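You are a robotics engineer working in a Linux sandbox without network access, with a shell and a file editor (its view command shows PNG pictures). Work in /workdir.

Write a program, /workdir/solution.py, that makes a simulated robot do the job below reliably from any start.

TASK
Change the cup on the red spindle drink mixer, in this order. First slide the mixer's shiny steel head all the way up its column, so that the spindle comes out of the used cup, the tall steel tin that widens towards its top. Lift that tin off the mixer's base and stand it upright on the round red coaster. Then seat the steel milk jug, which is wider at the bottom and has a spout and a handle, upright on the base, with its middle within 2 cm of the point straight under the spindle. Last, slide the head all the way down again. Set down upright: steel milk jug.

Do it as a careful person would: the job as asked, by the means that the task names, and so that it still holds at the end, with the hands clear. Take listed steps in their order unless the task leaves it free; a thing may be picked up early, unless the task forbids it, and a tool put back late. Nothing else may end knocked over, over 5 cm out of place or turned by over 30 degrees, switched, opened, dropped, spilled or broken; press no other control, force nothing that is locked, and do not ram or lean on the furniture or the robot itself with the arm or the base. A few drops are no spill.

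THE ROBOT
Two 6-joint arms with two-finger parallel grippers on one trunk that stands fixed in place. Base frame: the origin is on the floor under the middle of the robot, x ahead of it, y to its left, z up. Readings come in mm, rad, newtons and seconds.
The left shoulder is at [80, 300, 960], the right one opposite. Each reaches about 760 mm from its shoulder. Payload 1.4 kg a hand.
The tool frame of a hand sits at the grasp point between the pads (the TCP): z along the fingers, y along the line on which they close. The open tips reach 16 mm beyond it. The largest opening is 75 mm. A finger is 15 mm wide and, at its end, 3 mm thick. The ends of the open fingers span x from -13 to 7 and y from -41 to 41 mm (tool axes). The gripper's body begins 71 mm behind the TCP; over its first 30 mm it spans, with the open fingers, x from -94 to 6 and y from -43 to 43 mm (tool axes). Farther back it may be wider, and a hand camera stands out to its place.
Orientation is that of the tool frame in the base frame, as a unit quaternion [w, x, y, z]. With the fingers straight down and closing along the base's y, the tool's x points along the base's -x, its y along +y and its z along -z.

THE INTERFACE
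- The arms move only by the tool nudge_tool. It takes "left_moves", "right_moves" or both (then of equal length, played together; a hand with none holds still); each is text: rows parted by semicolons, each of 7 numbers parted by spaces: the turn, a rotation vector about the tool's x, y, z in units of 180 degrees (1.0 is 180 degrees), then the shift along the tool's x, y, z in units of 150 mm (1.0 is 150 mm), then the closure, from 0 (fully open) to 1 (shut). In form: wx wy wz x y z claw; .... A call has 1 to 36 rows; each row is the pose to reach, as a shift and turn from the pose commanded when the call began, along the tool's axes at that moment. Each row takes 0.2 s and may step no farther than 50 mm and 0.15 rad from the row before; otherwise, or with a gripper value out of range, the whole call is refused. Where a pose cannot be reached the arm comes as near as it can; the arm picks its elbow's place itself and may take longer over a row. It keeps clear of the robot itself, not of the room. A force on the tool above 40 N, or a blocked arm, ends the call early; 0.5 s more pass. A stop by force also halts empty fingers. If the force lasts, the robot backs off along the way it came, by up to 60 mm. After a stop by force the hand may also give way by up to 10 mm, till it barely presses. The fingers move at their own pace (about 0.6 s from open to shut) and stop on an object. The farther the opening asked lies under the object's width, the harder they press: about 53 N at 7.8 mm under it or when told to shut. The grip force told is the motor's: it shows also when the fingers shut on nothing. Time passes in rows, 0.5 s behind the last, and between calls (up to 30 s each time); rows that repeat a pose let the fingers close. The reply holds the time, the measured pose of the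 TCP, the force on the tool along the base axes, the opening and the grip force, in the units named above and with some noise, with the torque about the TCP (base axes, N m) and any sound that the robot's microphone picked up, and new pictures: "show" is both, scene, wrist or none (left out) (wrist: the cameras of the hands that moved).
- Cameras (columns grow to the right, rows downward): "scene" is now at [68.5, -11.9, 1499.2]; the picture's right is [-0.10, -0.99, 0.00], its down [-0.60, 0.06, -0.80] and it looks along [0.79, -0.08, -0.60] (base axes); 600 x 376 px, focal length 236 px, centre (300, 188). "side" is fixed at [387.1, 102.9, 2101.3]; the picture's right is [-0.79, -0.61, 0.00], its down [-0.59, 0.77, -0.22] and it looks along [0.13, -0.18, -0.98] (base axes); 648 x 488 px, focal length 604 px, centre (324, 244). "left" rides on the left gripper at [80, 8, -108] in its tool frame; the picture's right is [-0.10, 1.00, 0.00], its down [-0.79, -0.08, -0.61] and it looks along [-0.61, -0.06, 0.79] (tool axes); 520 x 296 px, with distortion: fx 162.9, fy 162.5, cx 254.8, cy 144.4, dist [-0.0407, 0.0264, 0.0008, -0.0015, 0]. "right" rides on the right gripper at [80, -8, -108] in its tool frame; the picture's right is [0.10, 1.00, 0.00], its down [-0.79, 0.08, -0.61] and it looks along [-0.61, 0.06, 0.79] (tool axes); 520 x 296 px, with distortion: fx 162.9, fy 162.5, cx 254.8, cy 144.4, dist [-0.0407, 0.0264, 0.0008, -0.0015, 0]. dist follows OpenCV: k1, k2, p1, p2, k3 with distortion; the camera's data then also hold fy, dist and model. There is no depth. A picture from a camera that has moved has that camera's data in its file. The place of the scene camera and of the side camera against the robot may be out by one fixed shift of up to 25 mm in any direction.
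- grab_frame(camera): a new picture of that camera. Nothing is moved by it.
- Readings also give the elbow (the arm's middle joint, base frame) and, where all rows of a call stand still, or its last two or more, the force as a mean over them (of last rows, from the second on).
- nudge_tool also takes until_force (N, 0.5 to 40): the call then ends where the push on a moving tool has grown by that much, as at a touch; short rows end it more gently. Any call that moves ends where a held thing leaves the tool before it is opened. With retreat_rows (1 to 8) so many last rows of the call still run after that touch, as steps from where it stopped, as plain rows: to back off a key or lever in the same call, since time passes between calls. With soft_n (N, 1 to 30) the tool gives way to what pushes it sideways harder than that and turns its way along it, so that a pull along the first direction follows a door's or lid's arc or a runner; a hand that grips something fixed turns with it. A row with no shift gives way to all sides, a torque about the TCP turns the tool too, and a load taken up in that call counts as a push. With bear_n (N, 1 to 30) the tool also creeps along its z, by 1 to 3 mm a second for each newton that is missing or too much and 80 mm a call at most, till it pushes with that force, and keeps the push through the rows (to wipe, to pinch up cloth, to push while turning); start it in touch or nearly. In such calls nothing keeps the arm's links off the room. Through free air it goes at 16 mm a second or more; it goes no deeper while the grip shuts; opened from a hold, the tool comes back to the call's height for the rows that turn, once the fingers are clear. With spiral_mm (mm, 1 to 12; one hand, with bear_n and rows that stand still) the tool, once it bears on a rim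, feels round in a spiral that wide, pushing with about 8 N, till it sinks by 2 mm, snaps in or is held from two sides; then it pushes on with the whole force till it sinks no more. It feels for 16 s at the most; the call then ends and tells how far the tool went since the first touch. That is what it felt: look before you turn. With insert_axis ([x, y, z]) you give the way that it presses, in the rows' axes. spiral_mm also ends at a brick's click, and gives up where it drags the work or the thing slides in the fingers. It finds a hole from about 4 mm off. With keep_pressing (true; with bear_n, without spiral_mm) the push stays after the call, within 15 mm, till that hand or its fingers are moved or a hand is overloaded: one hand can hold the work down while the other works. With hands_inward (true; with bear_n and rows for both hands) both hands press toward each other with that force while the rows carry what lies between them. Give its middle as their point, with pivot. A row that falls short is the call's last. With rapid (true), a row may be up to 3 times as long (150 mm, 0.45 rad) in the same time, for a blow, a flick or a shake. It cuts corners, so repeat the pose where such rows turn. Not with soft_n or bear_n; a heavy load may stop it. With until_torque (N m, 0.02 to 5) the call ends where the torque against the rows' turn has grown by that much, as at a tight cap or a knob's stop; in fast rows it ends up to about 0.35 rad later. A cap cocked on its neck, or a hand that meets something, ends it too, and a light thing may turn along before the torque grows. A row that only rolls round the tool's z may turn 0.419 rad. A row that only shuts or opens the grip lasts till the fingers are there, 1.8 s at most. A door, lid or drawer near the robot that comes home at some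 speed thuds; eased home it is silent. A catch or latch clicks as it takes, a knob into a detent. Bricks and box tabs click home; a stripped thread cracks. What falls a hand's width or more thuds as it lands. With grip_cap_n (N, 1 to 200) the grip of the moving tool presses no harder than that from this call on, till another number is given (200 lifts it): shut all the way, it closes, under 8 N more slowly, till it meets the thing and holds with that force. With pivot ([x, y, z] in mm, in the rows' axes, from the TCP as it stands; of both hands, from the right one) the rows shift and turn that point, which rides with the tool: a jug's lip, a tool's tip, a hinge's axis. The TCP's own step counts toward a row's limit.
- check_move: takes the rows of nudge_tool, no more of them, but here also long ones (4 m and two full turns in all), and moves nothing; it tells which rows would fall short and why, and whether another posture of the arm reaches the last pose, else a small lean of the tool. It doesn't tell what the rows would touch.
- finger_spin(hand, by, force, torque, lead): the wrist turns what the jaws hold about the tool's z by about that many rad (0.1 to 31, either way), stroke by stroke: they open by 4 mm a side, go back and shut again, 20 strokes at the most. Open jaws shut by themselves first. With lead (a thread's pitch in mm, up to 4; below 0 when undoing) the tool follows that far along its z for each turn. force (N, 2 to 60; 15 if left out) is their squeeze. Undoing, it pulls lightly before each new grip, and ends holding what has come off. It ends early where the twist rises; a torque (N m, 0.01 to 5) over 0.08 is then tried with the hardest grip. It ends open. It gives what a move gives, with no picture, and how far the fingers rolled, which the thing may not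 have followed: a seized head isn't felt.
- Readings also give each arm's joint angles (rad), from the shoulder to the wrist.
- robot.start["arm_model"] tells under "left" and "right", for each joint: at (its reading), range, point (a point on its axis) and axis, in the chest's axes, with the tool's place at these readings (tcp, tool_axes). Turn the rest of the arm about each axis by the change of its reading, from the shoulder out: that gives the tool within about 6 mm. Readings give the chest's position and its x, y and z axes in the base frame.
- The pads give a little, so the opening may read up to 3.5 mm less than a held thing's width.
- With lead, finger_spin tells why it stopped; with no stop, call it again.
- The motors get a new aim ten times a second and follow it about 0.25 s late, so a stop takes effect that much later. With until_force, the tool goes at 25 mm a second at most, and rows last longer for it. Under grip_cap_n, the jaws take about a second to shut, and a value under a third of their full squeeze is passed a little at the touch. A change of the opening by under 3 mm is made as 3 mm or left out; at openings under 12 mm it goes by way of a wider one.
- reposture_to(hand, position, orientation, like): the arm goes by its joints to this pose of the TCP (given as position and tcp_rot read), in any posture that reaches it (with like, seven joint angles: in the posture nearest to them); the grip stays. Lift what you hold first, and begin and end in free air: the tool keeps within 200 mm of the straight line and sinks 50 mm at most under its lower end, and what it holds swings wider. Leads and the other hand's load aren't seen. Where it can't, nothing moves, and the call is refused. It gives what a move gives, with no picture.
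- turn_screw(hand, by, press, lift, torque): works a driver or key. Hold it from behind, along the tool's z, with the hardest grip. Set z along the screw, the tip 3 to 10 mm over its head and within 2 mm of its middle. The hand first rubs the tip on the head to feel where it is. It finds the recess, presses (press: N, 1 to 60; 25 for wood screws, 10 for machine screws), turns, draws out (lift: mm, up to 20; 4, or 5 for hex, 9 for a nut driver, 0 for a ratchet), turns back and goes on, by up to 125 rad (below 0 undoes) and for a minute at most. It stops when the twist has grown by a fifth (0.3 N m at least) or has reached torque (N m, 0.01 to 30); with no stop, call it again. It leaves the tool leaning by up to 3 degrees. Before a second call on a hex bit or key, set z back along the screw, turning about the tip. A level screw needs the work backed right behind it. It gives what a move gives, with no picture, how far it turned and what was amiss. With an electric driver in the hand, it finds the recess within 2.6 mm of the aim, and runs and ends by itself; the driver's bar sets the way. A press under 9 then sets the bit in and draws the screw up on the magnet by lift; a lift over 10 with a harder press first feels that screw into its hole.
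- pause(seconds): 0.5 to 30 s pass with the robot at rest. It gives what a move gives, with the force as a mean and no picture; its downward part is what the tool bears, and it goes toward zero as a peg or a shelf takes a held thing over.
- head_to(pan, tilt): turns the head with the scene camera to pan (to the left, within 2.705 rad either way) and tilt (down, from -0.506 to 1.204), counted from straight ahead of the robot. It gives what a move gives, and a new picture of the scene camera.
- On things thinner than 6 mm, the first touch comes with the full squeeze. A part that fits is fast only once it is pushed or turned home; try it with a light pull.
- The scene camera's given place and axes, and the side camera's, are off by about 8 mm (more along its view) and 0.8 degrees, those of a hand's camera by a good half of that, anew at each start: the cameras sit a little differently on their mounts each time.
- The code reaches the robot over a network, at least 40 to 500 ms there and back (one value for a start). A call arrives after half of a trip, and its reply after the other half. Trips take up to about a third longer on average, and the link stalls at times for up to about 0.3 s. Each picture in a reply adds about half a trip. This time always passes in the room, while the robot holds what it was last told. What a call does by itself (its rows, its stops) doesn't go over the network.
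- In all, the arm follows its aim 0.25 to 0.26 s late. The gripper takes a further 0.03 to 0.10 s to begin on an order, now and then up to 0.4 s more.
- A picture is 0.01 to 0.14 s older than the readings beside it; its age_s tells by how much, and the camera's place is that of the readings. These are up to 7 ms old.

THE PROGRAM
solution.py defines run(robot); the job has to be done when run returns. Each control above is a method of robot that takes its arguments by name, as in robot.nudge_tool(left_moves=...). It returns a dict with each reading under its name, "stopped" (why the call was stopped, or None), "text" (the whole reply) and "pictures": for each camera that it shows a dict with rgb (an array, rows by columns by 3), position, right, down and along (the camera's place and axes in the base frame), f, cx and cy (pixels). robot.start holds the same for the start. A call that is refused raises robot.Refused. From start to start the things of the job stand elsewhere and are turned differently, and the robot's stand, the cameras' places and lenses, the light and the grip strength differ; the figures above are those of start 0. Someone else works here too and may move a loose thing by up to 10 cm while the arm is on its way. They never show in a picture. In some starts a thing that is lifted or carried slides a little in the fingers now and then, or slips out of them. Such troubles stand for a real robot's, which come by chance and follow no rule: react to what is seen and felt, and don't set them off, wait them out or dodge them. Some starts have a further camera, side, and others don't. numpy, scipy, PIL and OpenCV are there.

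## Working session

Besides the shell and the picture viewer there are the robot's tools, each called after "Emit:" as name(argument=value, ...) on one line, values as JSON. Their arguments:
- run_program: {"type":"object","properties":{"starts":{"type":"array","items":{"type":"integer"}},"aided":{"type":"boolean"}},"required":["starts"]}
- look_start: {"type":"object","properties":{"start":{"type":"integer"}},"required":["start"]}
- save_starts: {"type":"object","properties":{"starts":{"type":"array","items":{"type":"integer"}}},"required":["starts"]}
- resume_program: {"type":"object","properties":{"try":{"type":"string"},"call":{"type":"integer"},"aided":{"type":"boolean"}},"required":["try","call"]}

Start 0 reads:
time_s: 0.0
left_position: [397.3, 297.6, 884.6]
left_tcp_rot: [0.001, 0.004, 1.0, -0.003]
left_contact_force: [-0.2, -0.1, 0.5]
left_ft_torque: [-0.02, 0.01, 0.06]
left_opening: 75.0
left_gripper_force: 0.1
left_joint angles: [0.005, 0.468, 0.0, 1.628, 1.044, 1.564, -0.003]
left_elbow: [199.0, 298.9, 1196.0]
right_position: [397.6, -299.9, 883.1]
right_tcp_rot: [0.001, -0.005, 1.0, -0.003]
right_contact_force: [0.0, -0.6, -0.2]
right_ft_torque: [-0.05, -0.01, 0.0]
right_opening: 75.0
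right_gripper_force: 0.0
right_joint angles: [0.005, 0.469, 0.0, 1.632, 1.038, 1.578, -0.005]
right_elbow: [199.2, -299.0, 1196.1]
chest position: [0.1, -0.1, 959.8]
chest axes: [[1.0, 0.0, 0.0], [0.0, 1.0, 0.0], [0.0, 0.0, 1.0]]
head pan, tilt: [-0.103, 0.649]
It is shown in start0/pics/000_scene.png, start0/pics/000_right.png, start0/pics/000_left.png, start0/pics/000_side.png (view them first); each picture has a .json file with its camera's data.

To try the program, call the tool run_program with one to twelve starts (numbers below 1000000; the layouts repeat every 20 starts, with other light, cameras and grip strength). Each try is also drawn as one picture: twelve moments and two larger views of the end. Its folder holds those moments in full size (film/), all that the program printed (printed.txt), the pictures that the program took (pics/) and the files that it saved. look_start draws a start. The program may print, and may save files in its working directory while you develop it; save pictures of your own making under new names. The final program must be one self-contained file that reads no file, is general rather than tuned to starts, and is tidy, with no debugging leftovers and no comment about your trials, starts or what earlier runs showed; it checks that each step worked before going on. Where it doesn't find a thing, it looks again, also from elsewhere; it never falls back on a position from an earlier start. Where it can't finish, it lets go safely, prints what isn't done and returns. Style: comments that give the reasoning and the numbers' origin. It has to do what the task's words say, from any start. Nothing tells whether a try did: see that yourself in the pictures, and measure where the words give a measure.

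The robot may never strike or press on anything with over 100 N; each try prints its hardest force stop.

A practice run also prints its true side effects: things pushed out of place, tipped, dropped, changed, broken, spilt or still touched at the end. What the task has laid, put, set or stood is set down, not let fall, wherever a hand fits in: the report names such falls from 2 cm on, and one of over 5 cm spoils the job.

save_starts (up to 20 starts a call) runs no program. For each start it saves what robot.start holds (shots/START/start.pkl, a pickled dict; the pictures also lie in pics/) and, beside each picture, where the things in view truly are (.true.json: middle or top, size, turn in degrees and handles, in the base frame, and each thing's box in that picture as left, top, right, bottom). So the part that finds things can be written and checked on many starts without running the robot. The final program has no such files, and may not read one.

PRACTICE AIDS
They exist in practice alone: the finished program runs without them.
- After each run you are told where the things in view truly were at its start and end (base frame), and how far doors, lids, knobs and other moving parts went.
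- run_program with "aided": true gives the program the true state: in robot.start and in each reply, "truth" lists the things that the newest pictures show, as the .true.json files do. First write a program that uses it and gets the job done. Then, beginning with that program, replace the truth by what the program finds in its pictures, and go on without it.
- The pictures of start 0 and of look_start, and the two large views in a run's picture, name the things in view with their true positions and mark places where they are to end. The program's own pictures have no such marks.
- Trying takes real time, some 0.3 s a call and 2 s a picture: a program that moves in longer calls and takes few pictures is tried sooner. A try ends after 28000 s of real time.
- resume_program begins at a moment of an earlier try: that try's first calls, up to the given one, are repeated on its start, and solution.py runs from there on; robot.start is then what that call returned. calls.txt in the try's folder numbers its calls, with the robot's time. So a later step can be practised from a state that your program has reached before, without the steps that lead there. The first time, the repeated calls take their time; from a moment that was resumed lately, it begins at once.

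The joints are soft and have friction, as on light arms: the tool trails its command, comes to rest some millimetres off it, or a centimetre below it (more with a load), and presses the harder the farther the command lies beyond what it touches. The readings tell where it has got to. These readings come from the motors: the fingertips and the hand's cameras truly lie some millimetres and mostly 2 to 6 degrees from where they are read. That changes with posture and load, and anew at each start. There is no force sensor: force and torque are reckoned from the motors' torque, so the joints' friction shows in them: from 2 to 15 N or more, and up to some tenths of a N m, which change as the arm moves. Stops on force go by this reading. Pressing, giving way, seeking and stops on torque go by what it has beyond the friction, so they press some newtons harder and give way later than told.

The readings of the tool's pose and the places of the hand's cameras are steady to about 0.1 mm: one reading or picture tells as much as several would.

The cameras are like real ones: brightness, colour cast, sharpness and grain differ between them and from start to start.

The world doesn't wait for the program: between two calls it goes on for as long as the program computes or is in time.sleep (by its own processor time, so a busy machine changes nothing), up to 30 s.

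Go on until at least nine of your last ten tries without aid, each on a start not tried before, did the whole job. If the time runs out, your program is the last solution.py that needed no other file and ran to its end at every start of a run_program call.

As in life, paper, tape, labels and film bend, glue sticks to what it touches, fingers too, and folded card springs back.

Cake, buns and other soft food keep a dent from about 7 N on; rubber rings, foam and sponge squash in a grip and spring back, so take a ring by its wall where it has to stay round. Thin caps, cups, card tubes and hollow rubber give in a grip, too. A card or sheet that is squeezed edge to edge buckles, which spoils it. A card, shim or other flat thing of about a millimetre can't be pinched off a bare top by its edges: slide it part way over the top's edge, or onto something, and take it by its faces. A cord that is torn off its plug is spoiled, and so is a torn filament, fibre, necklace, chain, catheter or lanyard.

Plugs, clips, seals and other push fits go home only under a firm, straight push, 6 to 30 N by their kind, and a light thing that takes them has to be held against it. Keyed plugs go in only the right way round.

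```bash
cd /workdir; ls -laR . | head -50; cat start0/pics/*.json; nproc; free -g; python3 -c "import numpy, scipy, cv2, PIL; print(numpy.__version__, scipy.__version__, cv2.__version__, PIL.__version__)"; python3 --version; pip list 2>/dev/null
```

```text
.:
total 16
drwxr-xr-x  4 agent agent 4096 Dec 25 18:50 .
drwxr-xr-x 22 root  root  4096 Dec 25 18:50 ..
drwxr-xr-x  2 agent agent 4096 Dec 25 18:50 pics
drwxr-xr-x  3 agent agent 4096 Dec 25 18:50 start0

./pics:
total 8
drwxr-xr-x 2 agent agent 4096 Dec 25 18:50 .
drwxr-xr-x 4 agent agent 4096 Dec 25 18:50 ..

./start0:
total 12
drwxr-xr-x 3 agent agent 4096 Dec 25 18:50 .
drwxr-xr-x 4 agent agent 4096 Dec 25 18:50 ..
drwxr-xr-x 2 agent agent 4096 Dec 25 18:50 pics

./start0/pics:
total 1300
drwxr-xr-x 2 agent agent   4096 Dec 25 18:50 .
drwxr-xr-x 3 agent agent   4096 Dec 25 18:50 ..
-rw-r--r-- 1 agent agent    276 Jan  1  1970 000_left.json
-rw-r--r-- 1 agent agent 211440 Jan  1  1970 000_left.png
-rw-r--r-- 1 agent agent    275 Jan  1  1970 000_right.json
-rw-r--r-- 1 agent agent 189566 Jan  1  1970 000_right.png
-rw-r--r-- 1 agent agent    195 Jan  1  1970 000_scene.json
-rw-r--r-- 1 agent agent 380974 Jan  1  1970 000_scene.png
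-rw-r--r-- 1 agent agent    196 Jan  1  1970 000_side.json
-rw-r--r-- 1 agent agent 515807 Jan  1  1970 000_side.png
{"position": [317.0, 306.4, 992.7], "right": [0.1052, 0.9945, -0.0074], "down": [0.7851, -0.0786, 0.6144], "along": [0.6104, -0.0705, -0.7889], "f": 162.9, "cx": 254.8, "cy": 144.4, "fy": 162.5, "dist": [-0.0407, 0.0264, 0.0008, -0.0015, 0], "model": "radial", "age_s": 0.022}{"position": [317.8, -308.2, 990.5], "right": [-0.1091, 0.994, -0.0084], "down": [0.7844, 0.0912, 0.6135], "along": [0.6106, 0.0603, -0.7896], "f": 162.9, "cx": 254.8, "cy": 144.4, "fy": 162.5, "dist": [-0.0407, 0.0264, 0.0008, -0.0015, 0], "model": "radial", "age_s": 0.018}{"position": [68.5, -11.9, 1499.2], "right": [-0.1036, -0.9946, 0.0], "down": [-0.6007, 0.0626, -0.797], "along": [0.7928, -0.0826, -0.6039], "f": 235.8, "cx": 300.0, "cy": 188.0, "age_s": 0.028}{"position": [387.1, 102.9, 2101.3], "right": [-0.7937, -0.6083, 0.0], "down": [-0.5932, 0.774, -0.2214], "along": [0.1346, -0.1757, -0.9752], "f": 604.2, "cx": 324.0, "cy": 244.0, "age_s": 0.016}2
               total        used        free      shared  buff/cache   available
Mem:               3           0           3           0           0           3
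Swap:              0           0           0
2.3.5 1.16.1 4.12.0 12.3.0
Python 3.13.15
```

View /workdir/start0/pics/000_scene.png

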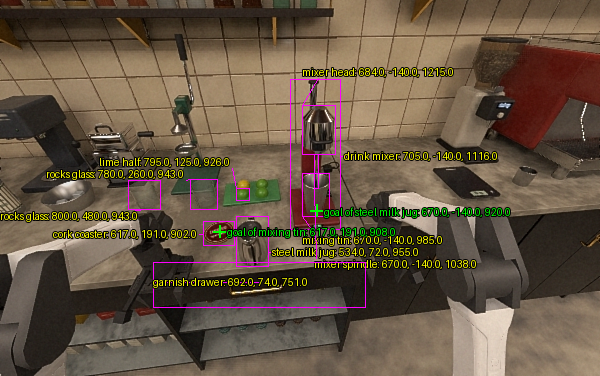

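View /workdir/start0/pics/000_side.png

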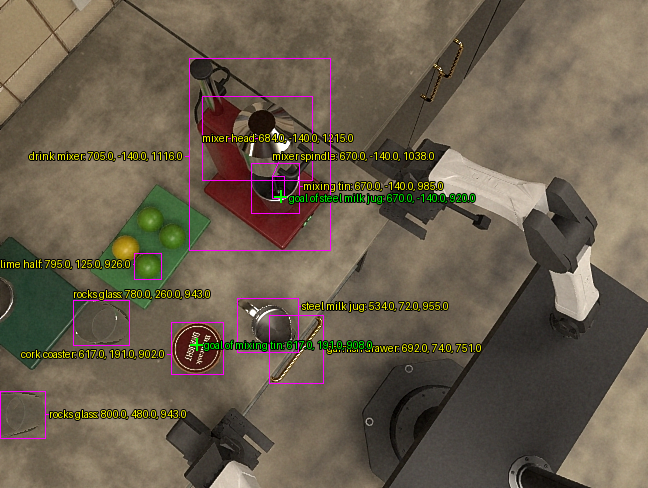

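View /workdir/start0/pics/000_left.png

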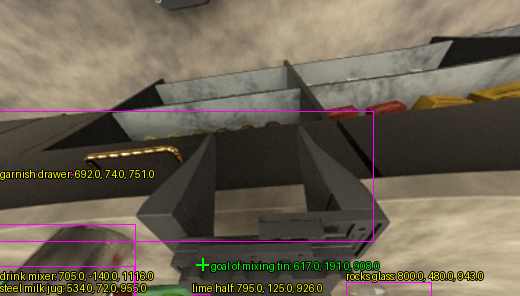

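View /workdir/start0/pics/000_right.png

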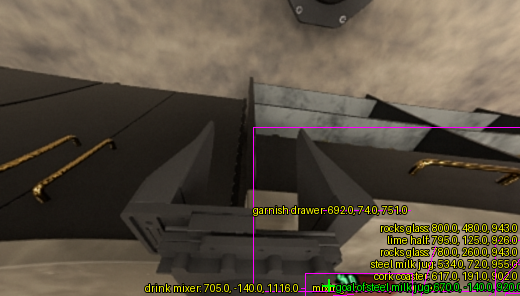

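Emit:
save_starts(starts=[0,1,2,3,4,5,6,7,8,9,10,11,12,13,14,15,16,17,18,19])

```text
shots/0: start.pkl, pics/000_scene.true.json, pics/000_right.true.json, pics/000_left.true.json, pics/000_side.true.json
shots/1: start.pkl, pics/000_scene.true.json, pics/000_right.true.json, pics/000_left.true.json, pics/000_side.true.json
shots/2: start.pkl, pics/000_scene.true.json, pics/000_right.true.json, pics/000_left.true.json, pics/000_side.true.json
shots/3: start.pkl, pics/000_scene.true.json, pics/000_right.true.json, pics/000_left.true.json, pics/000_side.true.json
shots/4: start.pkl, pics/000_scene.true.json, pics/000_right.true.json, pics/000_left.true.json, pics/000_side.true.json
shots/5: start.pkl, pics/000_scene.true.json, pics/000_right.true.json, pics/000_left.true.json, pics/000_side.true.json
shots/6: start.pkl, pics/000_scene.true.json, pics/000_right.true.json, pics/000_left.true.json, pics/000_side.true.json
shots/7: start.pkl, pics/000_scene.true.json, pics/000_right.true.json, pics/000_left.true.json, pics/000_side.true.json
shots/8: start.pkl, pics/000_scene.true.json, pics/000_right.true.json, pics/000_left.true.json, pics/000_side.true.json
shots/9: start.pkl, pics/000_scene.true.json, pics/000_right.true.json, pics/000_left.true.json, pics/000_side.true.json
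shots/10: start.pkl, pics/000_scene.true.json, pics/000_right.true.json, pics/000_left.true.json, pics/000_side.true.json
shots/11: start.pkl, pics/000_scene.true.json, pics/000_right.true.json, pics/000_left.true.json, pics/000_side.true.json
shots/12: start.pkl, pics/000_scene.true.json, pics/000_right.true.json, pics/000_left.true.json, pics/000_side.true.json
shots/13: start.pkl, pics/000_scene.true.json, pics/000_right.true.json, pics/000_left.true.json, pics/000_side.true.json
shots/14: start.pkl, pics/000_scene.true.json, pics/000_right.true.json, pics/000_left.true.json, pics/000_side.true.json
shots/15: start.pkl, pics/000_scene.true.json, pics/000_right.true.json, pics/000_left.true.json, pics/000_side.true.json
shots/16: start.pkl, pics/000_scene.true.json, pics/000_right.true.json, pics/000_left.true.json, pics/000_side.true.json
shots/17: start.pkl, pics/000_scene.true.json, pics/000_right.true.json, pics/000_left.true.json, pics/000_side.true.json
shots/18: start.pkl, pics/000_scene.true.json, pics/000_right.true.json, pics/000_left.true.json, pics/000_side.true.json
shots/19: start.pkl, pics/000_scene.true.json, pics/000_right.true.json, pics/000_left.true.json, pics/000_side.true.json
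```

```bash
cd /workdir; ls shots/0 shots/0/pics; cat shots/0/pics/000_scene.true.json; echo; python3 -c "
import pickle, pprint
s=pickle.load(open('shots/0/start.pkl','rb'))
for k,v in s.items():
    if k=='pictures':
        for c,p in v.items(): print(c,{a:(b if a!='rgb' else b.shape) for a,b in p.items()})
    else: print(k, repr(v))
"
```

```text
shots/0:
pics
start.pkl

shots/0/pics:
000_left.json
000_left.png
000_left.true.json
000_right.json
000_right.png
000_right.true.json
000_scene.json
000_scene.png
000_scene.true.json
000_side.json
000_side.png
000_side.true.json
{"time_s": 0.0, "things": [{"name": "mixer head", "centre": [684.0, -140.0, 1215.0], "handles": [[600.0, -140.0, 1220.0]], "moves": "slides", "axis": [0.0, 0.0, 1.0], "now": -0.0, "shut_open": [0.0, 120.0], "box": [302, 105, 335, 154]}, {"name": "mixing tin", "centre": [670.0, -140.0, 985.0], "size": [88.0, 84.0, 130.0], "yaw": 0.0, "tilt": 0, "foot_top_z": [920.0, 1050.0], "box": [302, 173, 329, 216]}, {"name": "cork coaster", "centre": [617.0, 191.0, 902.0], "size": [100.0, 100.0, 5.0], "yaw": 111.0, "tilt": 0, "foot_top_z": [900.0, 905.0], "box": [203, 221, 234, 245]}, {"name": "steel milk jug", "centre": [534.0, 72.0, 955.0], "size": [125.0, 86.0, 110.0], "yaw": 0.0, "tilt": 0, "foot_top_z": [900.0, 1010.0], "handles": [[595.0, 72.0, 970.0]], "box": [236, 216, 268, 266]}, {"name": "drink mixer base", "top": [670.0, -140.0, 920.0], "size": [80.0, 80.0], "yaw": -90.0}, {"name": "mixer spindle", "centre": [670.0, -140.0, 1038.0], "moves": "turns", "axis": [0.0, 0.0, 1.0], "pivot": [670.0, -140.0, 1100.0], "now": 0.0, "shut_open": [0.0, 360.0], "box": [314, 154, 318, 188]}, {"name": "rocks glass", "centre": [780.0, 260.0, 943.0], "size": [80.0, 80.0, 85.0], "yaw": 0.0, "tilt": 0, "foot_top_z": [900.0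, 985.0], "box": [190, 179, 217, 209]}, {"name": "garnish drawer", "centre": [692.0, 74.0, 751.0], "handles": [[460.0, 75.0, 790.0]], "moves": "slides", "axis": [-1.0, 0.0, 0.0], "now": 0.0, "shut_open": [0.0, 400.0], "box": [153, 262, 365, 307]}, {"name": "drink mixer", "centre": [705.0, -140.0, 1116.0], "size": [160.0, 210.0, 432.0], "yaw": -90.0, "tilt": 0, "foot_top_z": [900.0, 1332.0], "box": [290, 79, 340, 229]}, {"name": "lime half", "centre": [795.0, 125.0, 926.0], "size": [52.0, 52.0, 29.0], "yaw": 0.0, "tilt": 0, "foot_top_z": [912.0, 941.0], "box": [236, 188, 249, 200]}, {"name": "rocks glass", "centre": [800.0, 480.0, 943.0], "size": [80.0, 80.0, 85.0], "yaw": 0.0, "tilt": 0, "foot_top_z": [900.0, 985.0], "box": [128, 180, 160, 209]}]}
stopped None
text 'time_s: 0.0\nleft_position: [397.3, 297.6, 884.6]\nleft_tcp_rot: [0.001, 0.004, 1.0, -0.003]\nleft_contact_force: [-0.2, -0.1, 0.5]\nleft_ft_torque: [-0.02, 0.01, 0.06]\nleft_opening: 75.0\nleft_gripper_force: 0.1\nleft_joint angles: [0.005, 0.468, 0.0, 1.628, 1.044, 1.564, -0.003]\nleft_elbow: [199.0, 298.9, 1196.0]\nright_position: [397.6, -299.9, 883.1]\nright_tcp_rot: [0.001, -0.005, 1.0, -0.003]\nright_contact_force: [0.0, -0.6, -0.2]\nright_ft_torque: [-0.05, -0.01, 0.0]\nright_opening: 75.0\nright_gripper_force: 0.0\nright_joint angles: [0.005, 0.469, 0.0, 1.632, 1.038, 1.578, -0.005]\nright_elbow: [199.2, -299.0, 1196.1]\nchest position: [0.1, -0.1, 959.8]\nchest axes: [[1.0, 0.0, 0.0], [0.0, 1.0, 0.0], [0.0, 0.0, 1.0]]\nhead pan, tilt: [-0.103, 0.649]'
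time_s 0.0
left_position [397.3, 297.6, 884.6]
left_tcp_rot [0.001, 0.004, 1.0, -0.003]
left_contact_force [-0.2, -0.1, 0.5]
left_ft_torque [-0.02, 0.01, 0.06]
left_opening 75.0
left_gripper_force 0.1
left_joint angles [0.005, 0.468, 0.0, 1.628, 1.044, 1.564, -0.003]
left_elbow [199.0, 298.9, 1196.0]
right_position [397.6, -299.9, 883.1]
right_tcp_rot [0.001, -0.005, 1.0, -0.003]
right_contact_force [0.0, -0.6, -0.2]
right_ft_torque [-0.05, -0.01, 0.0]
right_opening 75.0
right_gripper_force 0.0
right_joint angles [0.005, 0.469, 0.0, 1.632, 1.038, 1.578, -0.005]
right_elbow [199.2, -299.0, 1196.1]
chest position [0.1, -0.1, 959.8]
chest axes [[1.0, 0.0, 0.0], [0.0, 1.0, 0.0], [0.0, 0.0, 1.0]]
head pan, tilt [-0.103, 0.649]
scene {'position': array([  68.5,  -11.9, 1499.2]), 'right': array([-0.1036, -0.9946,  0.    ]), 'down': array([-0.6007,  0.0626, -0.797 ]), 'along': array([ 0.7928, -0.0826, -0.6039]), 'f': 235.8, 'cx': 300.0, 'cy': 188.0, 'age_s': 0.028, 'rgb': (376, 600, 3)}
right {'position': array([ 317.8, -308.2,  990.5]), 'right': array([-0.1091,  0.994 , -0.0084]), 'down': array([0.7844, 0.0912, 0.6135]), 'along': array([ 0.6106,  0.0603, -0.7896]), 'f': 162.9, 'cx': 254.8, 'cy': 144.4, 'fy': 162.5, 'dist': array([-0.0407,  0.0264,  0.0008, -0.0015,  0.    ]), 'model': 'radial', 'age_s': 0.018, 'rgb': (296, 520, 3)}
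left {'position': array([317. , 306.4, 992.7]), 'right': array([ 0.1052,  0.9945, -0.0074]), 'down': array([ 0.7851, -0.0786,  0.6144]), 'along': array([ 0.6104, -0.0705, -0.7889]), 'f': 162.9, 'cx': 254.8, 'cy': 144.4, 'fy': 162.5, 'dist': array([-0.0407,  0.0264,  0.0008, -0.0015,  0.    ]), 'model': 'radial', 'age_s': 0.022, 'rgb': (296, 520, 3)}
side {'position': array([ 387.1,  102.9, 2101.3]), 'right': array([-0.7937, -0.6083,  0.    ]), 'down': array([-0.5932,  0.774 , -0.2214]), 'along': array([ 0.1346, -0.1757, -0.9752]), 'f': 604.2, 'cx': 324.0, 'cy': 244.0, 'age_s': 0.016, 'rgb': (488, 648, 3)}
arm_model {'left': {'at': [0.00454, 0.46705, 0.0, 1.62874, 1.04406, 1.56382, -0.00384], 'range': [[-2.58309, 3.01942], [-1.53589, 2.05949], [0.0, 0.0], [0.03491, 3.05433], [-1.53589, 1.53589], [0.03491, 3.10669], [-2.05949, 2.05949]], 'point': [[60.0, 300.0, -40.9], [80.0, 299.9, 0.0], [80.0, 299.9, 0.0], [198.9, 299.3, 235.7], [440.9, 298.2, 164.9], [480.6, 298.1, 90.9], [441.1, 298.0, 55.6]], 'axis': [[0.0, 0.0, -1.0], [0.0046, 1.0, 0.0], [0.0, 0.0, 0.0], [0.0046, 1.0, 0.0], [0.0046, 1.0, 0.0], [1.0, -0.0046, 0.0018], [-0.0017, 0.007, 1.0]], 'slides': [False, False, False, False, False, False, False], 'tcp': [397.4, 297.5, -75.5], 'tool_axes': [[-1.0, 0.0083, -0.0018], [0.0084, 0.9999, -0.007], [0.0017, -0.007, -1.0]]}, 'right': {'at': [0.00506, 0.4688, 0.0, 1.63101, 1.03934, 1.57848, -0.00576], 'range': [[-2.58309, 3.01942], [-1.53589, 2.05949], [0.0, 0.0], [0.03491, 3.05433], [-1.53589, 1.53589], [0.03491, 3.10669], [-2.05949, 2.05949]], 'point': [[60.0, -300.0, -40.9], [80.0, -299.9, 0.0], [80.0, -299.9, 0.0], [199.3, -299.3, 235.5], [441.0, -298.0, 163.7], [480.7, -297.9, 89.8], [441.3, -298.3, 54.4]], 'axis': [[0.0, 0.0, 1.0], [-0.0051, 1.0, 0.0], [0.0, 0.0, 0.0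], [-0.0051, 1.0, 0.0], [-0.0051, 1.0, 0.0], [-1.0, -0.0051, -0.0025], [0.0025, -0.0077, -1.0]], 'slides': [False, False, False, False, False, False, False], 'tcp': [397.6, -299.8, -76.7], 'tool_axes': [[-0.9999, -0.0109, -0.0024], [-0.0108, 0.9999, -0.0077], [0.0025, -0.0077, -1.0]]}}
```

```bash
cd /workdir; mkdir -p dev; cat > dev/tab.py <<'E'
import pickle, json, sys, glob, os
for i in sorted(int(x) for x in os.listdir('shots')):
    s=pickle.load(open(f'shots/{i}/start.pkl','rb'))
    th={}
    for c in s['pictures']:
        for t in json.load(open(f'shots/{i}/pics/000_{c}.true.json'))['things']:
            th[t['name']+str(t.get('centre',t.get('top')))]=t
    print('==',i,list(s['pictures']),s['head pan, tilt'],s['chest position'],s['left_position'],s['right_position'], s['pictures']['scene']['f'], s['pictures']['scene']['rgb'].shape, s['pictures']['left']['f'])
    for t in sorted(th.values(),key=lambda t:t['name']):
        print('   ',t['name'],t.get('centre',t.get('top')),t.get('size',''),t.get('yaw',''),t.get('handles',''),t.get('shut_open',''), t.get('foot_top_z',''))
E
python3 dev/tab.py
```

```text
== 0 ['scene', 'right', 'left', 'side'] [-0.103, 0.649] [0.1, -0.1, 959.8] [397.3, 297.6, 884.6] [397.6, -299.9, 883.1] 235.8 (376, 600, 3) 162.9
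    cork coaster [617.0, 191.0, 902.0] [100.0, 100.0, 5.0] 111.0   [900.0, 905.0]
    drink mixer [705.0, -140.0, 1116.0] [160.0, 210.0, 432.0] -90.0   [900.0, 1332.0]
    drink mixer base [670.0, -140.0, 920.0] [80.0, 80.0] -90.0   
    garnish drawer [692.0, 74.0, 751.0]   [[460.0, 75.0, 790.0]] [0.0, 400.0] 
    lime half [795.0, 125.0, 926.0] [52.0, 52.0, 29.0] 0.0   [912.0, 941.0]
    mixer head [684.0, -140.0, 1215.0]   [[600.0, -140.0, 1220.0]] [0.0, 120.0] 
    mixer spindle [670.0, -140.0, 1038.0]    [0.0, 360.0] 
    mixing tin [670.0, -140.0, 985.0] [88.0, 84.0, 130.0] 0.0   [920.0, 1050.0]
    rocks glass [780.0, 260.0, 943.0] [80.0, 80.0, 85.0] 0.0   [900.0, 985.0]
    rocks glass [800.0, 480.0, 943.0] [80.0, 80.0, 85.0] 0.0   [900.0, 985.0]
    steel milk jug [534.0, 72.0, 955.0] [125.0, 86.0, 110.0] 0.0 [[595.0, 72.0, 970.0]]  [900.0, 1010.0]
== 1 ['scene', 'right', 'left', 'side'] [0.106, 0.644] [0.1, 0.1, 960.0] [396.7, 299.0, 884.9] [396.8, -298.3, 884.1] 240.2 (376, 600, 3) 162.9
    cork coaster [673.0, 238.0, 902.0] [100.0, 100.0, 5.0] -86.0   [900.0, 905.0]
    drink mixer [705.0, -190.0, 1116.0] [160.0, 210.0, 432.0] -90.0   [900.0, 1332.0]
    drink mixer base [670.0, -190.0, 920.0] [80.0, 80.0] -90.0   
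    garnish drawer [692.0, 24.0, 751.0]   [[460.0, 25.0, 790.0]] [0.0, 400.0] 
    mixer head [684.0, -190.0, 1215.0]   [[600.0, -190.0, 1220.0]] [0.0, 120.0] 
    mixer spindle [670.0, -190.0, 1038.0]    [0.0, 360.0] 
    mixing tin [670.0, -190.0, 985.0] [88.0, 84.0, 130.0] 0.0   [920.0, 1050.0]
    rocks glass [780.0, 210.0, 943.0] [80.0, 80.0, 85.0] 0.0   [900.0, 985.0]
    rocks glass [800.0, 430.0, 943.0] [80.0, 80.0, 85.0] 0.0   [900.0, 985.0]
    steel milk jug [531.0, 51.0, 955.0] [125.0, 86.0, 110.0] 0.0 [[592.0, 51.0, 970.0]]  [900.0, 1010.0]
== 2 ['scene', 'right', 'left', 'side'] [0.054, 0.759] [0.1, 0.2, 959.9] [307.1, 297.7, 885.6] [307.7, -300.0, 884.6] 292.7 (376, 600, 3) 162.9
    cork coaster [493.0, 143.0, 902.0] [100.0, 100.0, 5.0] 9.0   [900.0, 905.0]
    drink mixer [655.0, -190.0, 1116.0] [160.0, 210.0, 432.0] -90.0   [900.0, 1332.0]
    drink mixer base [620.0, -190.0, 920.0] [80.0, 80.0] -90.0   
    mixer head [634.0, -190.0, 1215.0]   [[550.0, -190.0, 1220.0]] [0.0, 120.0] 
    mixer speed knob [710.0, -245.0, 933.0]   [[710.0, -245.0, 939.0]] [0.0, 120.0] 
    mixer spindle [620.0, -190.0, 1038.0]    [0.0, 360.0] 
    mixing tin [620.0, -190.0, 985.0] [88.0, 84.0, 130.0] 0.0   [920.0, 1050.0]
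    rocks glass [730.0, 210.0, 943.0] [80.0, 80.0, 85.0] 0.0   [900.0, 985.0]
    steel milk jug [551.0, 13.0, 955.0] [125.0, 86.0, 110.0] 0.0 [[612.0, 13.0, 970.0]]  [900.0, 1010.0]
== 3 ['scene', 'right', 'left', 'side'] [-0.162, 0.737] [0.0, -0.0, 959.9] [398.4, 298.2, 885.0] [396.1, -298.1, 884.2] 248.9 (376, 600, 3) 162.9
    cork coaster [535.0, 252.0, 902.0] [100.0, 100.0, 5.0] -80.0   [900.0, 905.0]
    drink mixer [705.0, -240.0, 1116.0] [160.0, 210.0, 432.0] -90.0   [900.0, 1332.0]
    drink mixer base [670.0, -240.0, 920.0] [80.0, 80.0] -90.0   
    garnish drawer [692.0, -26.0, 751.0]   [[460.0, -25.0, 790.0]] [0.0, 400.0] 
    mixer head [684.0, -240.0, 1215.0]   [[600.0, -240.0, 1220.0]] [0.0, 120.0] 
    mixer speed knob [760.0, -295.0, 933.0]   [[760.0, -295.0, 939.0]] [0.0, 120.0] 
    mixer spindle [670.0, -240.0, 1038.0]    [0.0, 360.0] 
    mixing tin [670.0, -240.0, 985.0] [88.0, 84.0, 130.0] 0.0   [920.0, 1050.0]
    rocks glass [780.0, 160.0, 943.0] [80.0, 80.0, 85.0] 0.0   [900.0, 985.0]
    rocks glass [800.0, 380.0, 943.0] [80.0, 80.0, 85.0] 0.0   [900.0, 985.0]
    steel milk jug [594.0, 44.0, 955.0] [125.0, 86.0, 110.0] 0.0 [[655.0, 44.0, 970.0]]  [900.0, 1010.0]
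== 4 ['scene', 'right', 'left', 'side'] [0.009, 0.674] [-0.0, -0.2, 960.0] [399.2, 298.0, 885.3] [398.1, -299.6, 884.3] 282.3 (376, 600, 3) 162.9
    cork coaster [549.0, 314.0, 902.0] [100.0, 100.0, 5.0] 12.0   [900.0, 905.0]
    drink mixer [705.0, -190.0, 1116.0] [160.0, 210.0, 432.0] -90.0   [900.0, 1332.0]
    drink mixer base [670.0, -190.0, 920.0] [80.0, 80.0] -90.0   
    garnish drawer [692.0, 24.0, 751.0]   [[460.0, 25.0, 790.0]] [0.0, 400.0] 
    mixer head [684.0, -190.0, 1215.0]   [[600.0, -190.0, 1220.0]] [0.0, 120.0] 
    mixer spindle [670.0, -190.0, 1038.0]    [0.0, 360.0] 
    mixing tin [670.0, -190.0, 985.0] [88.0, 84.0, 130.0] 0.0   [920.0, 1050.0]
    rocks glass [780.0, 210.0, 943.0] [80.0, 80.0, 85.0] 0.0   [900.0, 985.0]
    rocks glass [800.0, 430.0, 943.0] [80.0, 80.0, 85.0] 0.0   [900.0, 985.0]
    steel milk jug [531.0, 86.0, 955.0] [125.0, 86.0, 110.0] 0.0 [[592.0, 86.0, 970.0]]  [900.0, 1010.0]
== 5 ['scene', 'right', 'left', 'side'] [-0.054, 0.618] [-0.1, -0.0, 960.2] [397.4, 298.0, 885.3] [397.8, -298.0, 884.3] 263.3 (376, 600, 3) 162.9
    cork coaster [541.0, 278.0, 902.0] [100.0, 100.0, 5.0] 52.0   [900.0, 905.0]
    drink mixer [705.0, -190.0, 1116.0] [160.0, 210.0, 432.0] -90.0   [900.0, 1332.0]
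    drink mixer base [670.0, -190.0, 920.0] [80.0, 80.0] -90.0   
    garnish drawer [692.0, 24.0, 751.0]   [[460.0, 25.0, 790.0]] [0.0, 400.0] 
    mixer head [684.0, -190.0, 1215.0]   [[600.0, -190.0, 1220.0]] [0.0, 120.0] 
    mixer speed knob [760.0, -245.0, 933.0]   [[760.0, -245.0, 939.0]] [0.0, 120.0] 
    mixer spindle [670.0, -190.0, 1038.0]    [0.0, 360.0] 
    mixing tin [670.0, -190.0, 985.0] [88.0, 84.0, 130.0] 0.0   [920.0, 1050.0]
    rocks glass [780.0, 210.0, 943.0] [80.0, 80.0, 85.0] 0.0   [900.0, 985.0]
    rocks glass [800.0, 430.0, 943.0] [80.0, 80.0, 85.0] 0.0   [900.0, 985.0]
    steel milk jug [603.0, 101.0, 955.0] [125.0, 86.0, 110.0] 0.0 [[664.0, 101.0, 970.0]]  [900.0, 1010.0]
== 6 ['scene', 'right', 'left', 'side'] [-0.108, 0.691] [-0.0, 0.2, 960.1] [397.7, 297.4, 885.5] [398.2, -299.9, 884.3] 233.0 (376, 600, 3) 162.9
    cork coaster [558.0, 318.0, 902.0] [100.0, 100.0, 5.0] -104.0   [900.0, 905.0]
    drink mixer [705.0, -190.0, 1116.0] [160.0, 210.0, 432.0] -90.0   [900.0, 1332.0]
    drink mixer base [670.0, -190.0, 920.0] [80.0, 80.0] -90.0   
    garnish drawer [692.0, 24.0, 751.0]   [[460.0, 25.0, 790.0]] [0.0, 400.0] 
    mixer head [684.0, -190.0, 1215.0]   [[600.0, -190.0, 1220.0]] [0.0, 120.0] 
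    mixer speed knob [760.0, -245.0, 933.0]   [[760.0, -245.0, 939.0]] [0.0, 120.0] 
    mixer spindle [670.0, -190.0, 1038.0]    [0.0, 360.0] 
    mixing tin [670.0, -190.0, 985.0] [88.0, 84.0, 130.0] 0.0   [920.0, 1050.0]
    rocks glass [780.0, 210.0, 943.0] [80.0, 80.0, 85.0] 0.0   [900.0, 985.0]
    rocks glass [800.0, 430.0, 943.0] [80.0, 80.0, 85.0] 0.0   [900.0, 985.0]
    steel milk jug [564.0, 10.0, 955.0] [125.0, 86.0, 110.0] 0.0 [[625.0, 10.0, 970.0]]  [900.0, 1010.0]
== 7 ['scene', 'right', 'left', 'side'] [-0.04, 0.646] [0.1, -0.0, 960.2] [397.9, 299.8, 884.7] [399.2, -298.4, 883.7] 260.9 (376, 600, 3) 162.9
    cork coaster [596.0, 265.0, 902.0] [100.0, 100.0, 5.0] 166.0   [900.0, 905.0]
    drink mixer [705.0, -190.0, 1116.0] [160.0, 210.0, 432.0] -90.0   [900.0, 1332.0]
    drink mixer base [670.0, -190.0, 920.0] [80.0, 80.0] -90.0   
    garnish drawer [692.0, 24.0, 751.0]   [[460.0, 25.0, 790.0]] [0.0, 400.0] 
    mixer head [684.0, -190.0, 1215.0]   [[600.0, -190.0, 1220.0]] [0.0, 120.0] 
    mixer speed knob [760.0, -245.0, 933.0]   [[760.0, -245.0, 939.0]] [0.0, 120.0] 
    mixer spindle [670.0, -190.0, 1038.0]    [0.0, 360.0] 
    mixing tin [670.0, -190.0, 985.0] [88.0, 84.0, 130.0] 0.0   [920.0, 1050.0]
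    rocks glass [780.0, 210.0, 943.0] [80.0, 80.0, 85.0] 0.0   [900.0, 985.0]
    rocks glass [800.0, 430.0, 943.0] [80.0, 80.0, 85.0] 0.0   [900.0, 985.0]
    steel milk jug [615.0, 88.0, 955.0] [125.0, 86.0, 110.0] 0.0 [[676.0, 88.0, 970.0]]  [900.0, 1010.0]
== 8 ['scene', 'right', 'left', 'side'] [0.136, 0.625] [-0.1, 0.0, 959.8] [396.4, 297.4, 884.7] [397.1, -299.6, 884.4] 281.8 (376, 600, 3) 162.9
    cork coaster [625.0, 294.0, 902.0] [100.0, 100.0, 5.0] -165.0   [900.0, 905.0]
    drink mixer [705.0, -140.0, 1116.0] [160.0, 210.0, 432.0] -90.0   [900.0, 1332.0]
    drink mixer base [670.0, -140.0, 920.0] [80.0, 80.0] -90.0   
    garnish drawer [692.0, 74.0, 751.0]   [[460.0, 75.0, 790.0]] [0.0, 400.0] 
    lime half [795.0, 125.0, 926.0] [52.0, 52.0, 29.0] 0.0   [912.0, 941.0]
    mixer head [684.0, -140.0, 1215.0]   [[600.0, -140.0, 1220.0]] [0.0, 120.0] 
    mixer speed knob [760.0, -195.0, 933.0]   [[760.0, -195.0, 939.0]] [0.0, 120.0] 
    mixer spindle [670.0, -140.0, 1038.0]    [0.0, 360.0] 
    mixing tin [670.0, -140.0, 985.0] [88.0, 84.0, 130.0] 0.0   [920.0, 1050.0]
    rocks glass [780.0, 260.0, 943.0] [80.0, 80.0, 85.0] 0.0   [900.0, 985.0]
    rocks glass [800.0, 480.0, 943.0] [80.0, 80.0, 85.0] 0.0   [900.0, 985.0]
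    steel milk jug [620.0, 46.0, 955.0] [125.0, 86.0, 110.0] 0.0 [[681.0, 46.0, 970.0]]  [900.0, 1010.0]
== 9 ['scene', 'right', 'left', 'side'] [0.113, 0.553] [-0.1, -0.0, 960.2] [399.2, 297.5, 884.3] [398.7, -299.9, 883.9] 263.6 (376, 600, 3) 162.9
    cork coaster [664.0, 266.0, 902.0] [100.0, 100.0, 5.0] -95.0   [900.0, 905.0]
    drink mixer [705.0, -240.0, 1116.0] [160.0, 210.0, 432.0] -90.0   [900.0, 1332.0]
    drink mixer base [670.0, -240.0, 920.0] [80.0, 80.0] -90.0   
    garnish drawer [692.0, -26.0, 751.0]   [[460.0, -25.0, 790.0]] [0.0, 400.0] 
    mixer head [684.0, -240.0, 1215.0]   [[600.0, -240.0, 1220.0]] [0.0, 120.0] 
    mixer spindle [670.0, -240.0, 1038.0]    [0.0, 360.0] 
    mixing tin [670.0, -240.0, 985.0] [88.0, 84.0, 130.0] 0.0   [920.0, 1050.0]
    rocks glass [780.0, 160.0, 943.0] [80.0, 80.0, 85.0] 0.0   [900.0, 985.0]
    rocks glass [800.0, 380.0, 943.0] [80.0, 80.0, 85.0] 0.0   [900.0, 985.0]
    steel milk jug [577.0, -35.0, 955.0] [125.0, 86.0, 110.0] 0.0 [[638.0, -35.0, 970.0]]  [900.0, 1010.0]
== 10 ['scene', 'right', 'left', 'side'] [0.003, 0.703] [-0.1, 0.0, 960.1] [396.9, 298.8, 885.1] [397.9, -298.9, 884.3] 277.9 (376, 600, 3) 162.9
    cork coaster [578.0, 238.0, 902.0] [100.0, 100.0, 5.0] -142.0   [900.0, 905.0]
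    drink mixer [705.0, -290.0, 1116.0] [160.0, 210.0, 432.0] -90.0   [900.0, 1332.0]
    drink mixer base [670.0, -290.0, 920.0] [80.0, 80.0] -90.0   
    garnish drawer [692.0, -76.0, 751.0]   [[460.0, -75.0, 790.0]] [0.0, 400.0] 
    lime half [795.0, -100.0, 926.0] [52.0, 52.0, 29.0] 0.0   [912.0, 941.0]
    mixer head [684.0, -290.0, 1215.0]   [[600.0, -290.0, 1220.0]] [0.0, 120.0] 
    mixer spindle [670.0, -290.0, 1038.0]    [0.0, 360.0] 
    mixing tin [670.0, -290.0, 985.0] [88.0, 84.0, 130.0] 0.0   [920.0, 1050.0]
    rocks glass [800.0, 330.0, 943.0] [80.0, 80.0, 85.0] 0.0   [900.0, 985.0]
    rocks glass [780.0, 110.0, 943.0] [80.0, 80.0, 85.0] 0.0   [900.0, 985.0]
    steel milk jug [601.0, -137.0, 955.0] [125.0, 86.0, 110.0] 0.0 [[662.0, -137.0, 970.0]]  [900.0, 1010.0]
== 11 ['scene', 'right', 'left', 'side'] [-0.154, 0.634] [-0.1, -0.1, 959.9] [396.6, 297.6, 894.4] [399.9, -296.7, 889.0] 260.7 (376, 600, 3) 162.9
    cork coaster [708.0, 167.0, 902.0] [100.0, 100.0, 5.0] -86.0   [900.0, 905.0]
    drink mixer [755.0, -240.0, 1116.0] [160.0, 210.0, 432.0] -90.0   [900.0, 1332.0]
    drink mixer base [720.0, -240.0, 920.0] [80.0, 80.0] -90.0   
    mixer head [734.0, -240.0, 1215.0]   [[650.0, -240.0, 1220.0]] [0.0, 120.0] 
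    mixer speed knob [810.0, -295.0, 933.0]   [[810.0, -295.0, 939.0]] [0.0, 120.0] 
    mixer spindle [720.0, -240.0, 1038.0]    [0.0, 360.0] 
    mixing tin [720.0, -240.0, 985.0] [88.0, 84.0, 130.0] 0.0   [920.0, 1050.0]
    steel milk jug [570.0, -65.0, 955.0] [125.0, 86.0, 110.0] 0.0 [[631.0, -65.0, 970.0]]  [900.0, 1010.0]
== 12 ['scene', 'right', 'left', 'side'] [-0.201, 0.696] [-0.1, 0.1, 960.0] [307.1, 299.5, 885.0] [309.0, -299.6, 885.2] 230.7 (376, 600, 3) 162.9
    cork coaster [472.0, 216.0, 902.0] [100.0, 100.0, 5.0] -17.0   [900.0, 905.0]
    drink mixer [655.0, -190.0, 1116.0] [160.0, 210.0, 432.0] -90.0   [900.0, 1332.0]
    drink mixer base [620.0, -190.0, 920.0] [80.0, 80.0] -90.0   
    mixer head [634.0, -190.0, 1215.0]   [[550.0, -190.0, 1220.0]] [0.0, 120.0] 
    mixer spindle [620.0, -190.0, 1038.0]    [0.0, 360.0] 
    mixing tin [620.0, -190.0, 985.0] [88.0, 84.0, 130.0] 0.0   [920.0, 1050.0]
    rocks glass [730.0, 210.0, 943.0] [80.0, 80.0, 85.0] 0.0   [900.0, 985.0]
    steel milk jug [547.0, -28.0, 955.0] [125.0, 86.0, 110.0] 0.0 [[608.0, -28.0, 970.0]]  [900.0, 1010.0]
== 13 ['scene', 'right', 'left', 'side'] [0.028, 0.703] [-0.0, 0.1, 960.1] [398.7, 302.0, 886.5] [394.4, -296.7, 885.1] 258.9 (376, 600, 3) 162.9
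    cork coaster [535.0, 203.0, 902.0] [100.0, 100.0, 5.0] 24.0   [900.0, 905.0]
    drink mixer [705.0, -290.0, 1116.0] [160.0, 210.0, 432.0] -90.0   [900.0, 1332.0]
    drink mixer base [670.0, -290.0, 920.0] [80.0, 80.0] -90.0   
    garnish drawer [692.0, -76.0, 751.0]   [[460.0, -75.0, 790.0]] [0.0, 400.0] 
    lime half [795.0, -100.0, 926.0] [52.0, 52.0, 29.0] 0.0   [912.0, 941.0]
    mixer head [684.0, -290.0, 1215.0]   [[600.0, -290.0, 1220.0]] [0.0, 120.0] 
    mixer speed knob [760.0, -345.0, 933.0]   [[760.0, -345.0, 939.0]] [0.0, 120.0] 
    mixer spindle [670.0, -290.0, 1038.0]    [0.0, 360.0] 
    mixing tin [670.0, -290.0, 985.0] [88.0, 84.0, 130.0] 0.0   [920.0, 1050.0]
    rocks glass [800.0, 330.0, 943.0] [80.0, 80.0, 85.0] 0.0   [900.0, 985.0]
    rocks glass [780.0, 110.0, 943.0] [80.0, 80.0, 85.0] 0.0   [900.0, 985.0]
    steel milk jug [641.0, -43.0, 955.0] [125.0, 86.0, 110.0] 0.0 [[702.0, -43.0, 970.0]]  [900.0, 1010.0]
== 14 ['scene', 'right', 'left', 'side'] [-0.124, 0.648] [-0.0, 0.1, 960.0] [398.5, 297.5, 885.7] [393.6, -296.8, 884.7] 247.7 (376, 600, 3) 162.9
    cork coaster [607.0, 223.0, 902.0] [100.0, 100.0, 5.0] -49.0   [900.0, 905.0]
    drink mixer [755.0, -190.0, 1116.0] [160.0, 210.0, 432.0] -90.0   [900.0, 1332.0]
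    drink mixer base [720.0, -190.0, 920.0] [80.0, 80.0] -90.0   
    mixer head [734.0, -190.0, 1215.0]   [[650.0, -190.0, 1220.0]] [0.0, 120.0] 
    mixer speed knob [810.0, -245.0, 933.0]   [[810.0, -245.0, 939.0]] [0.0, 120.0] 
    mixer spindle [720.0, -190.0, 1038.0]    [0.0, 360.0] 
    mixing tin [720.0, -190.0, 985.0] [88.0, 84.0, 130.0] 0.0   [920.0, 1050.0]
    rocks glass [830.0, 210.0, 943.0] [80.0, 80.0, 85.0] 0.0   [900.0, 985.0]
    steel milk jug [584.0, 67.0, 955.0] [125.0, 86.0, 110.0] 0.0 [[645.0, 67.0, 970.0]]  [900.0, 1010.0]
== 15 ['scene', 'right', 'left', 'side'] [-0.138, 0.545] [-0.1, -0.0, 960.1] [394.2, 298.9, 891.8] [398.2, -298.2, 884.1] 237.9 (376, 600, 3) 162.9
    cork coaster [550.0, 237.0, 902.0] [100.0, 100.0, 5.0] -57.0   [900.0, 905.0]
    drink mixer [705.0, -190.0, 1116.0] [160.0, 210.0, 432.0] -90.0   [900.0, 1332.0]
    drink mixer base [670.0, -190.0, 920.0] [80.0, 80.0] -90.0   
    garnish drawer [692.0, 24.0, 751.0]   [[460.0, 25.0, 790.0]] [0.0, 400.0] 
    mixer head [684.0, -190.0, 1215.0]   [[600.0, -190.0, 1220.0]] [0.0, 120.0] 
    mixer speed knob [760.0, -245.0, 933.0]   [[760.0, -245.0, 939.0]] [0.0, 120.0] 
    mixer spindle [670.0, -190.0, 1038.0]    [0.0, 360.0] 
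    mixing tin [670.0, -190.0, 985.0] [88.0, 84.0, 130.0] 0.0   [920.0, 1050.0]
    rocks glass [780.0, 210.0, 943.0] [80.0, 80.0, 85.0] 0.0   [900.0, 985.0]
    rocks glass [800.0, 430.0, 943.0] [80.0, 80.0, 85.0] 0.0   [900.0, 985.0]
    steel milk jug [615.0, 71.0, 955.0] [125.0, 86.0, 110.0] 0.0 [[676.0, 71.0, 970.0]]  [900.0, 1010.0]
== 16 ['scene', 'right', 'left', 'side'] [-0.145, 0.539] [-0.0, 0.0, 960.0] [397.2, 298.8, 885.2] [397.8, -299.0, 884.4] 305.9 (376, 600, 3) 162.9
    cork coaster [588.0, 240.0, 902.0] [100.0, 100.0, 5.0] 40.0   [900.0, 905.0]
    drink mixer [755.0, -240.0, 1116.0] [160.0, 210.0, 432.0] -90.0   [900.0, 1332.0]
    drink mixer base [720.0, -240.0, 920.0] [80.0, 80.0] -90.0   
    mixer head [734.0, -240.0, 1215.0]   [[650.0, -240.0, 1220.0]] [0.0, 120.0] 
    mixer spindle [720.0, -240.0, 1038.0]    [0.0, 360.0] 
    mixing tin [720.0, -240.0, 985.0] [88.0, 84.0, 130.0] 0.0   [920.0, 1050.0]
    steel milk jug [619.0, 11.0, 955.0] [125.0, 86.0, 110.0] 0.0 [[680.0, 11.0, 970.0]]  [900.0, 1010.0]
== 17 ['scene', 'right', 'left', 'side'] [-0.119, 0.63] [0.1, 0.0, 960.0] [303.4, 297.8, 891.8] [307.0, -300.2, 884.4] 281.7 (376, 600, 3) 162.9
    cork coaster [518.0, 156.0, 902.0] [100.0, 100.0, 5.0] 23.0   [900.0, 905.0]
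    drink mixer [655.0, -190.0, 1116.0] [160.0, 210.0, 432.0] -90.0   [900.0, 1332.0]
    drink mixer base [620.0, -190.0, 920.0] [80.0, 80.0] -90.0   
    mixer head [634.0, -190.0, 1215.0]   [[550.0, -190.0, 1220.0]] [0.0, 120.0] 
    mixer speed knob [710.0, -245.0, 933.0]   [[710.0, -245.0, 939.0]] [0.0, 120.0] 
    mixer spindle [620.0, -190.0, 1038.0]    [0.0, 360.0] 
    mixing tin [620.0, -190.0, 985.0] [88.0, 84.0, 130.0] 0.0   [920.0, 1050.0]
    rocks glass [730.0, 210.0, 943.0] [80.0, 80.0, 85.0] 0.0   [900.0, 985.0]
    steel milk jug [601.0, -30.0, 955.0] [125.0, 86.0, 110.0] 0.0 [[662.0, -30.0, 970.0]]  [900.0, 1010.0]
== 18 ['scene', 'right', 'left', 'side'] [-0.093, 0.63] [0.1, -0.1, 960.0] [397.3, 297.3, 885.1] [397.0, -299.3, 884.2] 228.1 (376, 600, 3) 162.9
    cork coaster [681.0, 168.0, 902.0] [100.0, 100.0, 5.0] 32.0   [900.0, 905.0]
    drink mixer [755.0, -240.0, 1116.0] [160.0, 210.0, 432.0] -90.0   [900.0, 1332.0]
    drink mixer base [720.0, -240.0, 920.0] [80.0, 80.0] -90.0   
    mixer head [734.0, -240.0, 1215.0]   [[650.0, -240.0, 1220.0]] [0.0, 120.0] 
    mixer spindle [720.0, -240.0, 1038.0]    [0.0, 360.0] 
    mixing tin [720.0, -240.0, 985.0] [88.0, 84.0, 130.0] 0.0   [920.0, 1050.0]
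    steel milk jug [624.0, -14.0, 955.0] [125.0, 86.0, 110.0] 0.0 [[685.0, -14.0, 970.0]]  [900.0, 1010.0]
== 19 ['scene', 'right', 'left', 'side'] [-0.12, 0.731] [0.0, -0.1, 960.0] [398.2, 297.3, 884.8] [396.4, -300.1, 884.1] 241.0 (376, 600, 3) 162.9
    cork coaster [522.0, 323.0, 902.0] [100.0, 100.0, 5.0] 78.0   [900.0, 905.0]
    drink mixer [705.0, -190.0, 1116.0] [160.0, 210.0, 432.0] -90.0   [900.0, 1332.0]
    drink mixer base [670.0, -190.0, 920.0] [80.0, 80.0] -90.0   
    garnish drawer [692.0, 24.0, 751.0]   [[460.0, 25.0, 790.0]] [0.0, 400.0] 
    mixer head [684.0, -190.0, 1215.0]   [[600.0, -190.0, 1220.0]] [0.0, 120.0] 
    mixer speed knob [760.0, -245.0, 933.0]   [[760.0, -245.0, 939.0]] [0.0, 120.0] 
    mixer spindle [670.0, -190.0, 1038.0]    [0.0, 360.0] 
    mixing tin [670.0, -190.0, 985.0] [88.0, 84.0, 130.0] 0.0   [920.0, 1050.0]
    rocks glass [780.0, 210.0, 943.0] [80.0, 80.0, 85.0] 0.0   [900.0, 985.0]
    rocks glass [800.0, 430.0, 943.0] [80.0, 80.0, 85.0] 0.0   [900.0, 985.0]
    steel milk jug [622.0, 95.0, 955.0] [125.0, 86.0, 110.0] 0.0 [[683.0, 95.0, 970.0]]  [900.0, 1010.0]
```

```bash
cd /workdir; cat > dev/mont.py <<'E'
import pickle, numpy as np, cv2
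ims=[]
for i in range(20):
    s=pickle.load(open(f'shots/{i}/start.pkl','rb'))
    im=s['pictures']['scene']['rgb'].copy()
    cv2.putText(im,str(i),(5,25),0,0.9,(255,255,0),2)
    ims.append(cv2.resize(im,(600,376)))
for k in range(0,20,6):
    g=ims[k:k+6]
    while len(g)<6: g.append(np.zeros_like(ims[0]))
    m=np.vstack([np.hstack(g[j:j+2]) for j in (0,2,4)])
    cv2.imwrite(f'dev/m{k//6}.png',m[...,::-1])
E
python3 dev/mont.py
```

```text
(no output)
```

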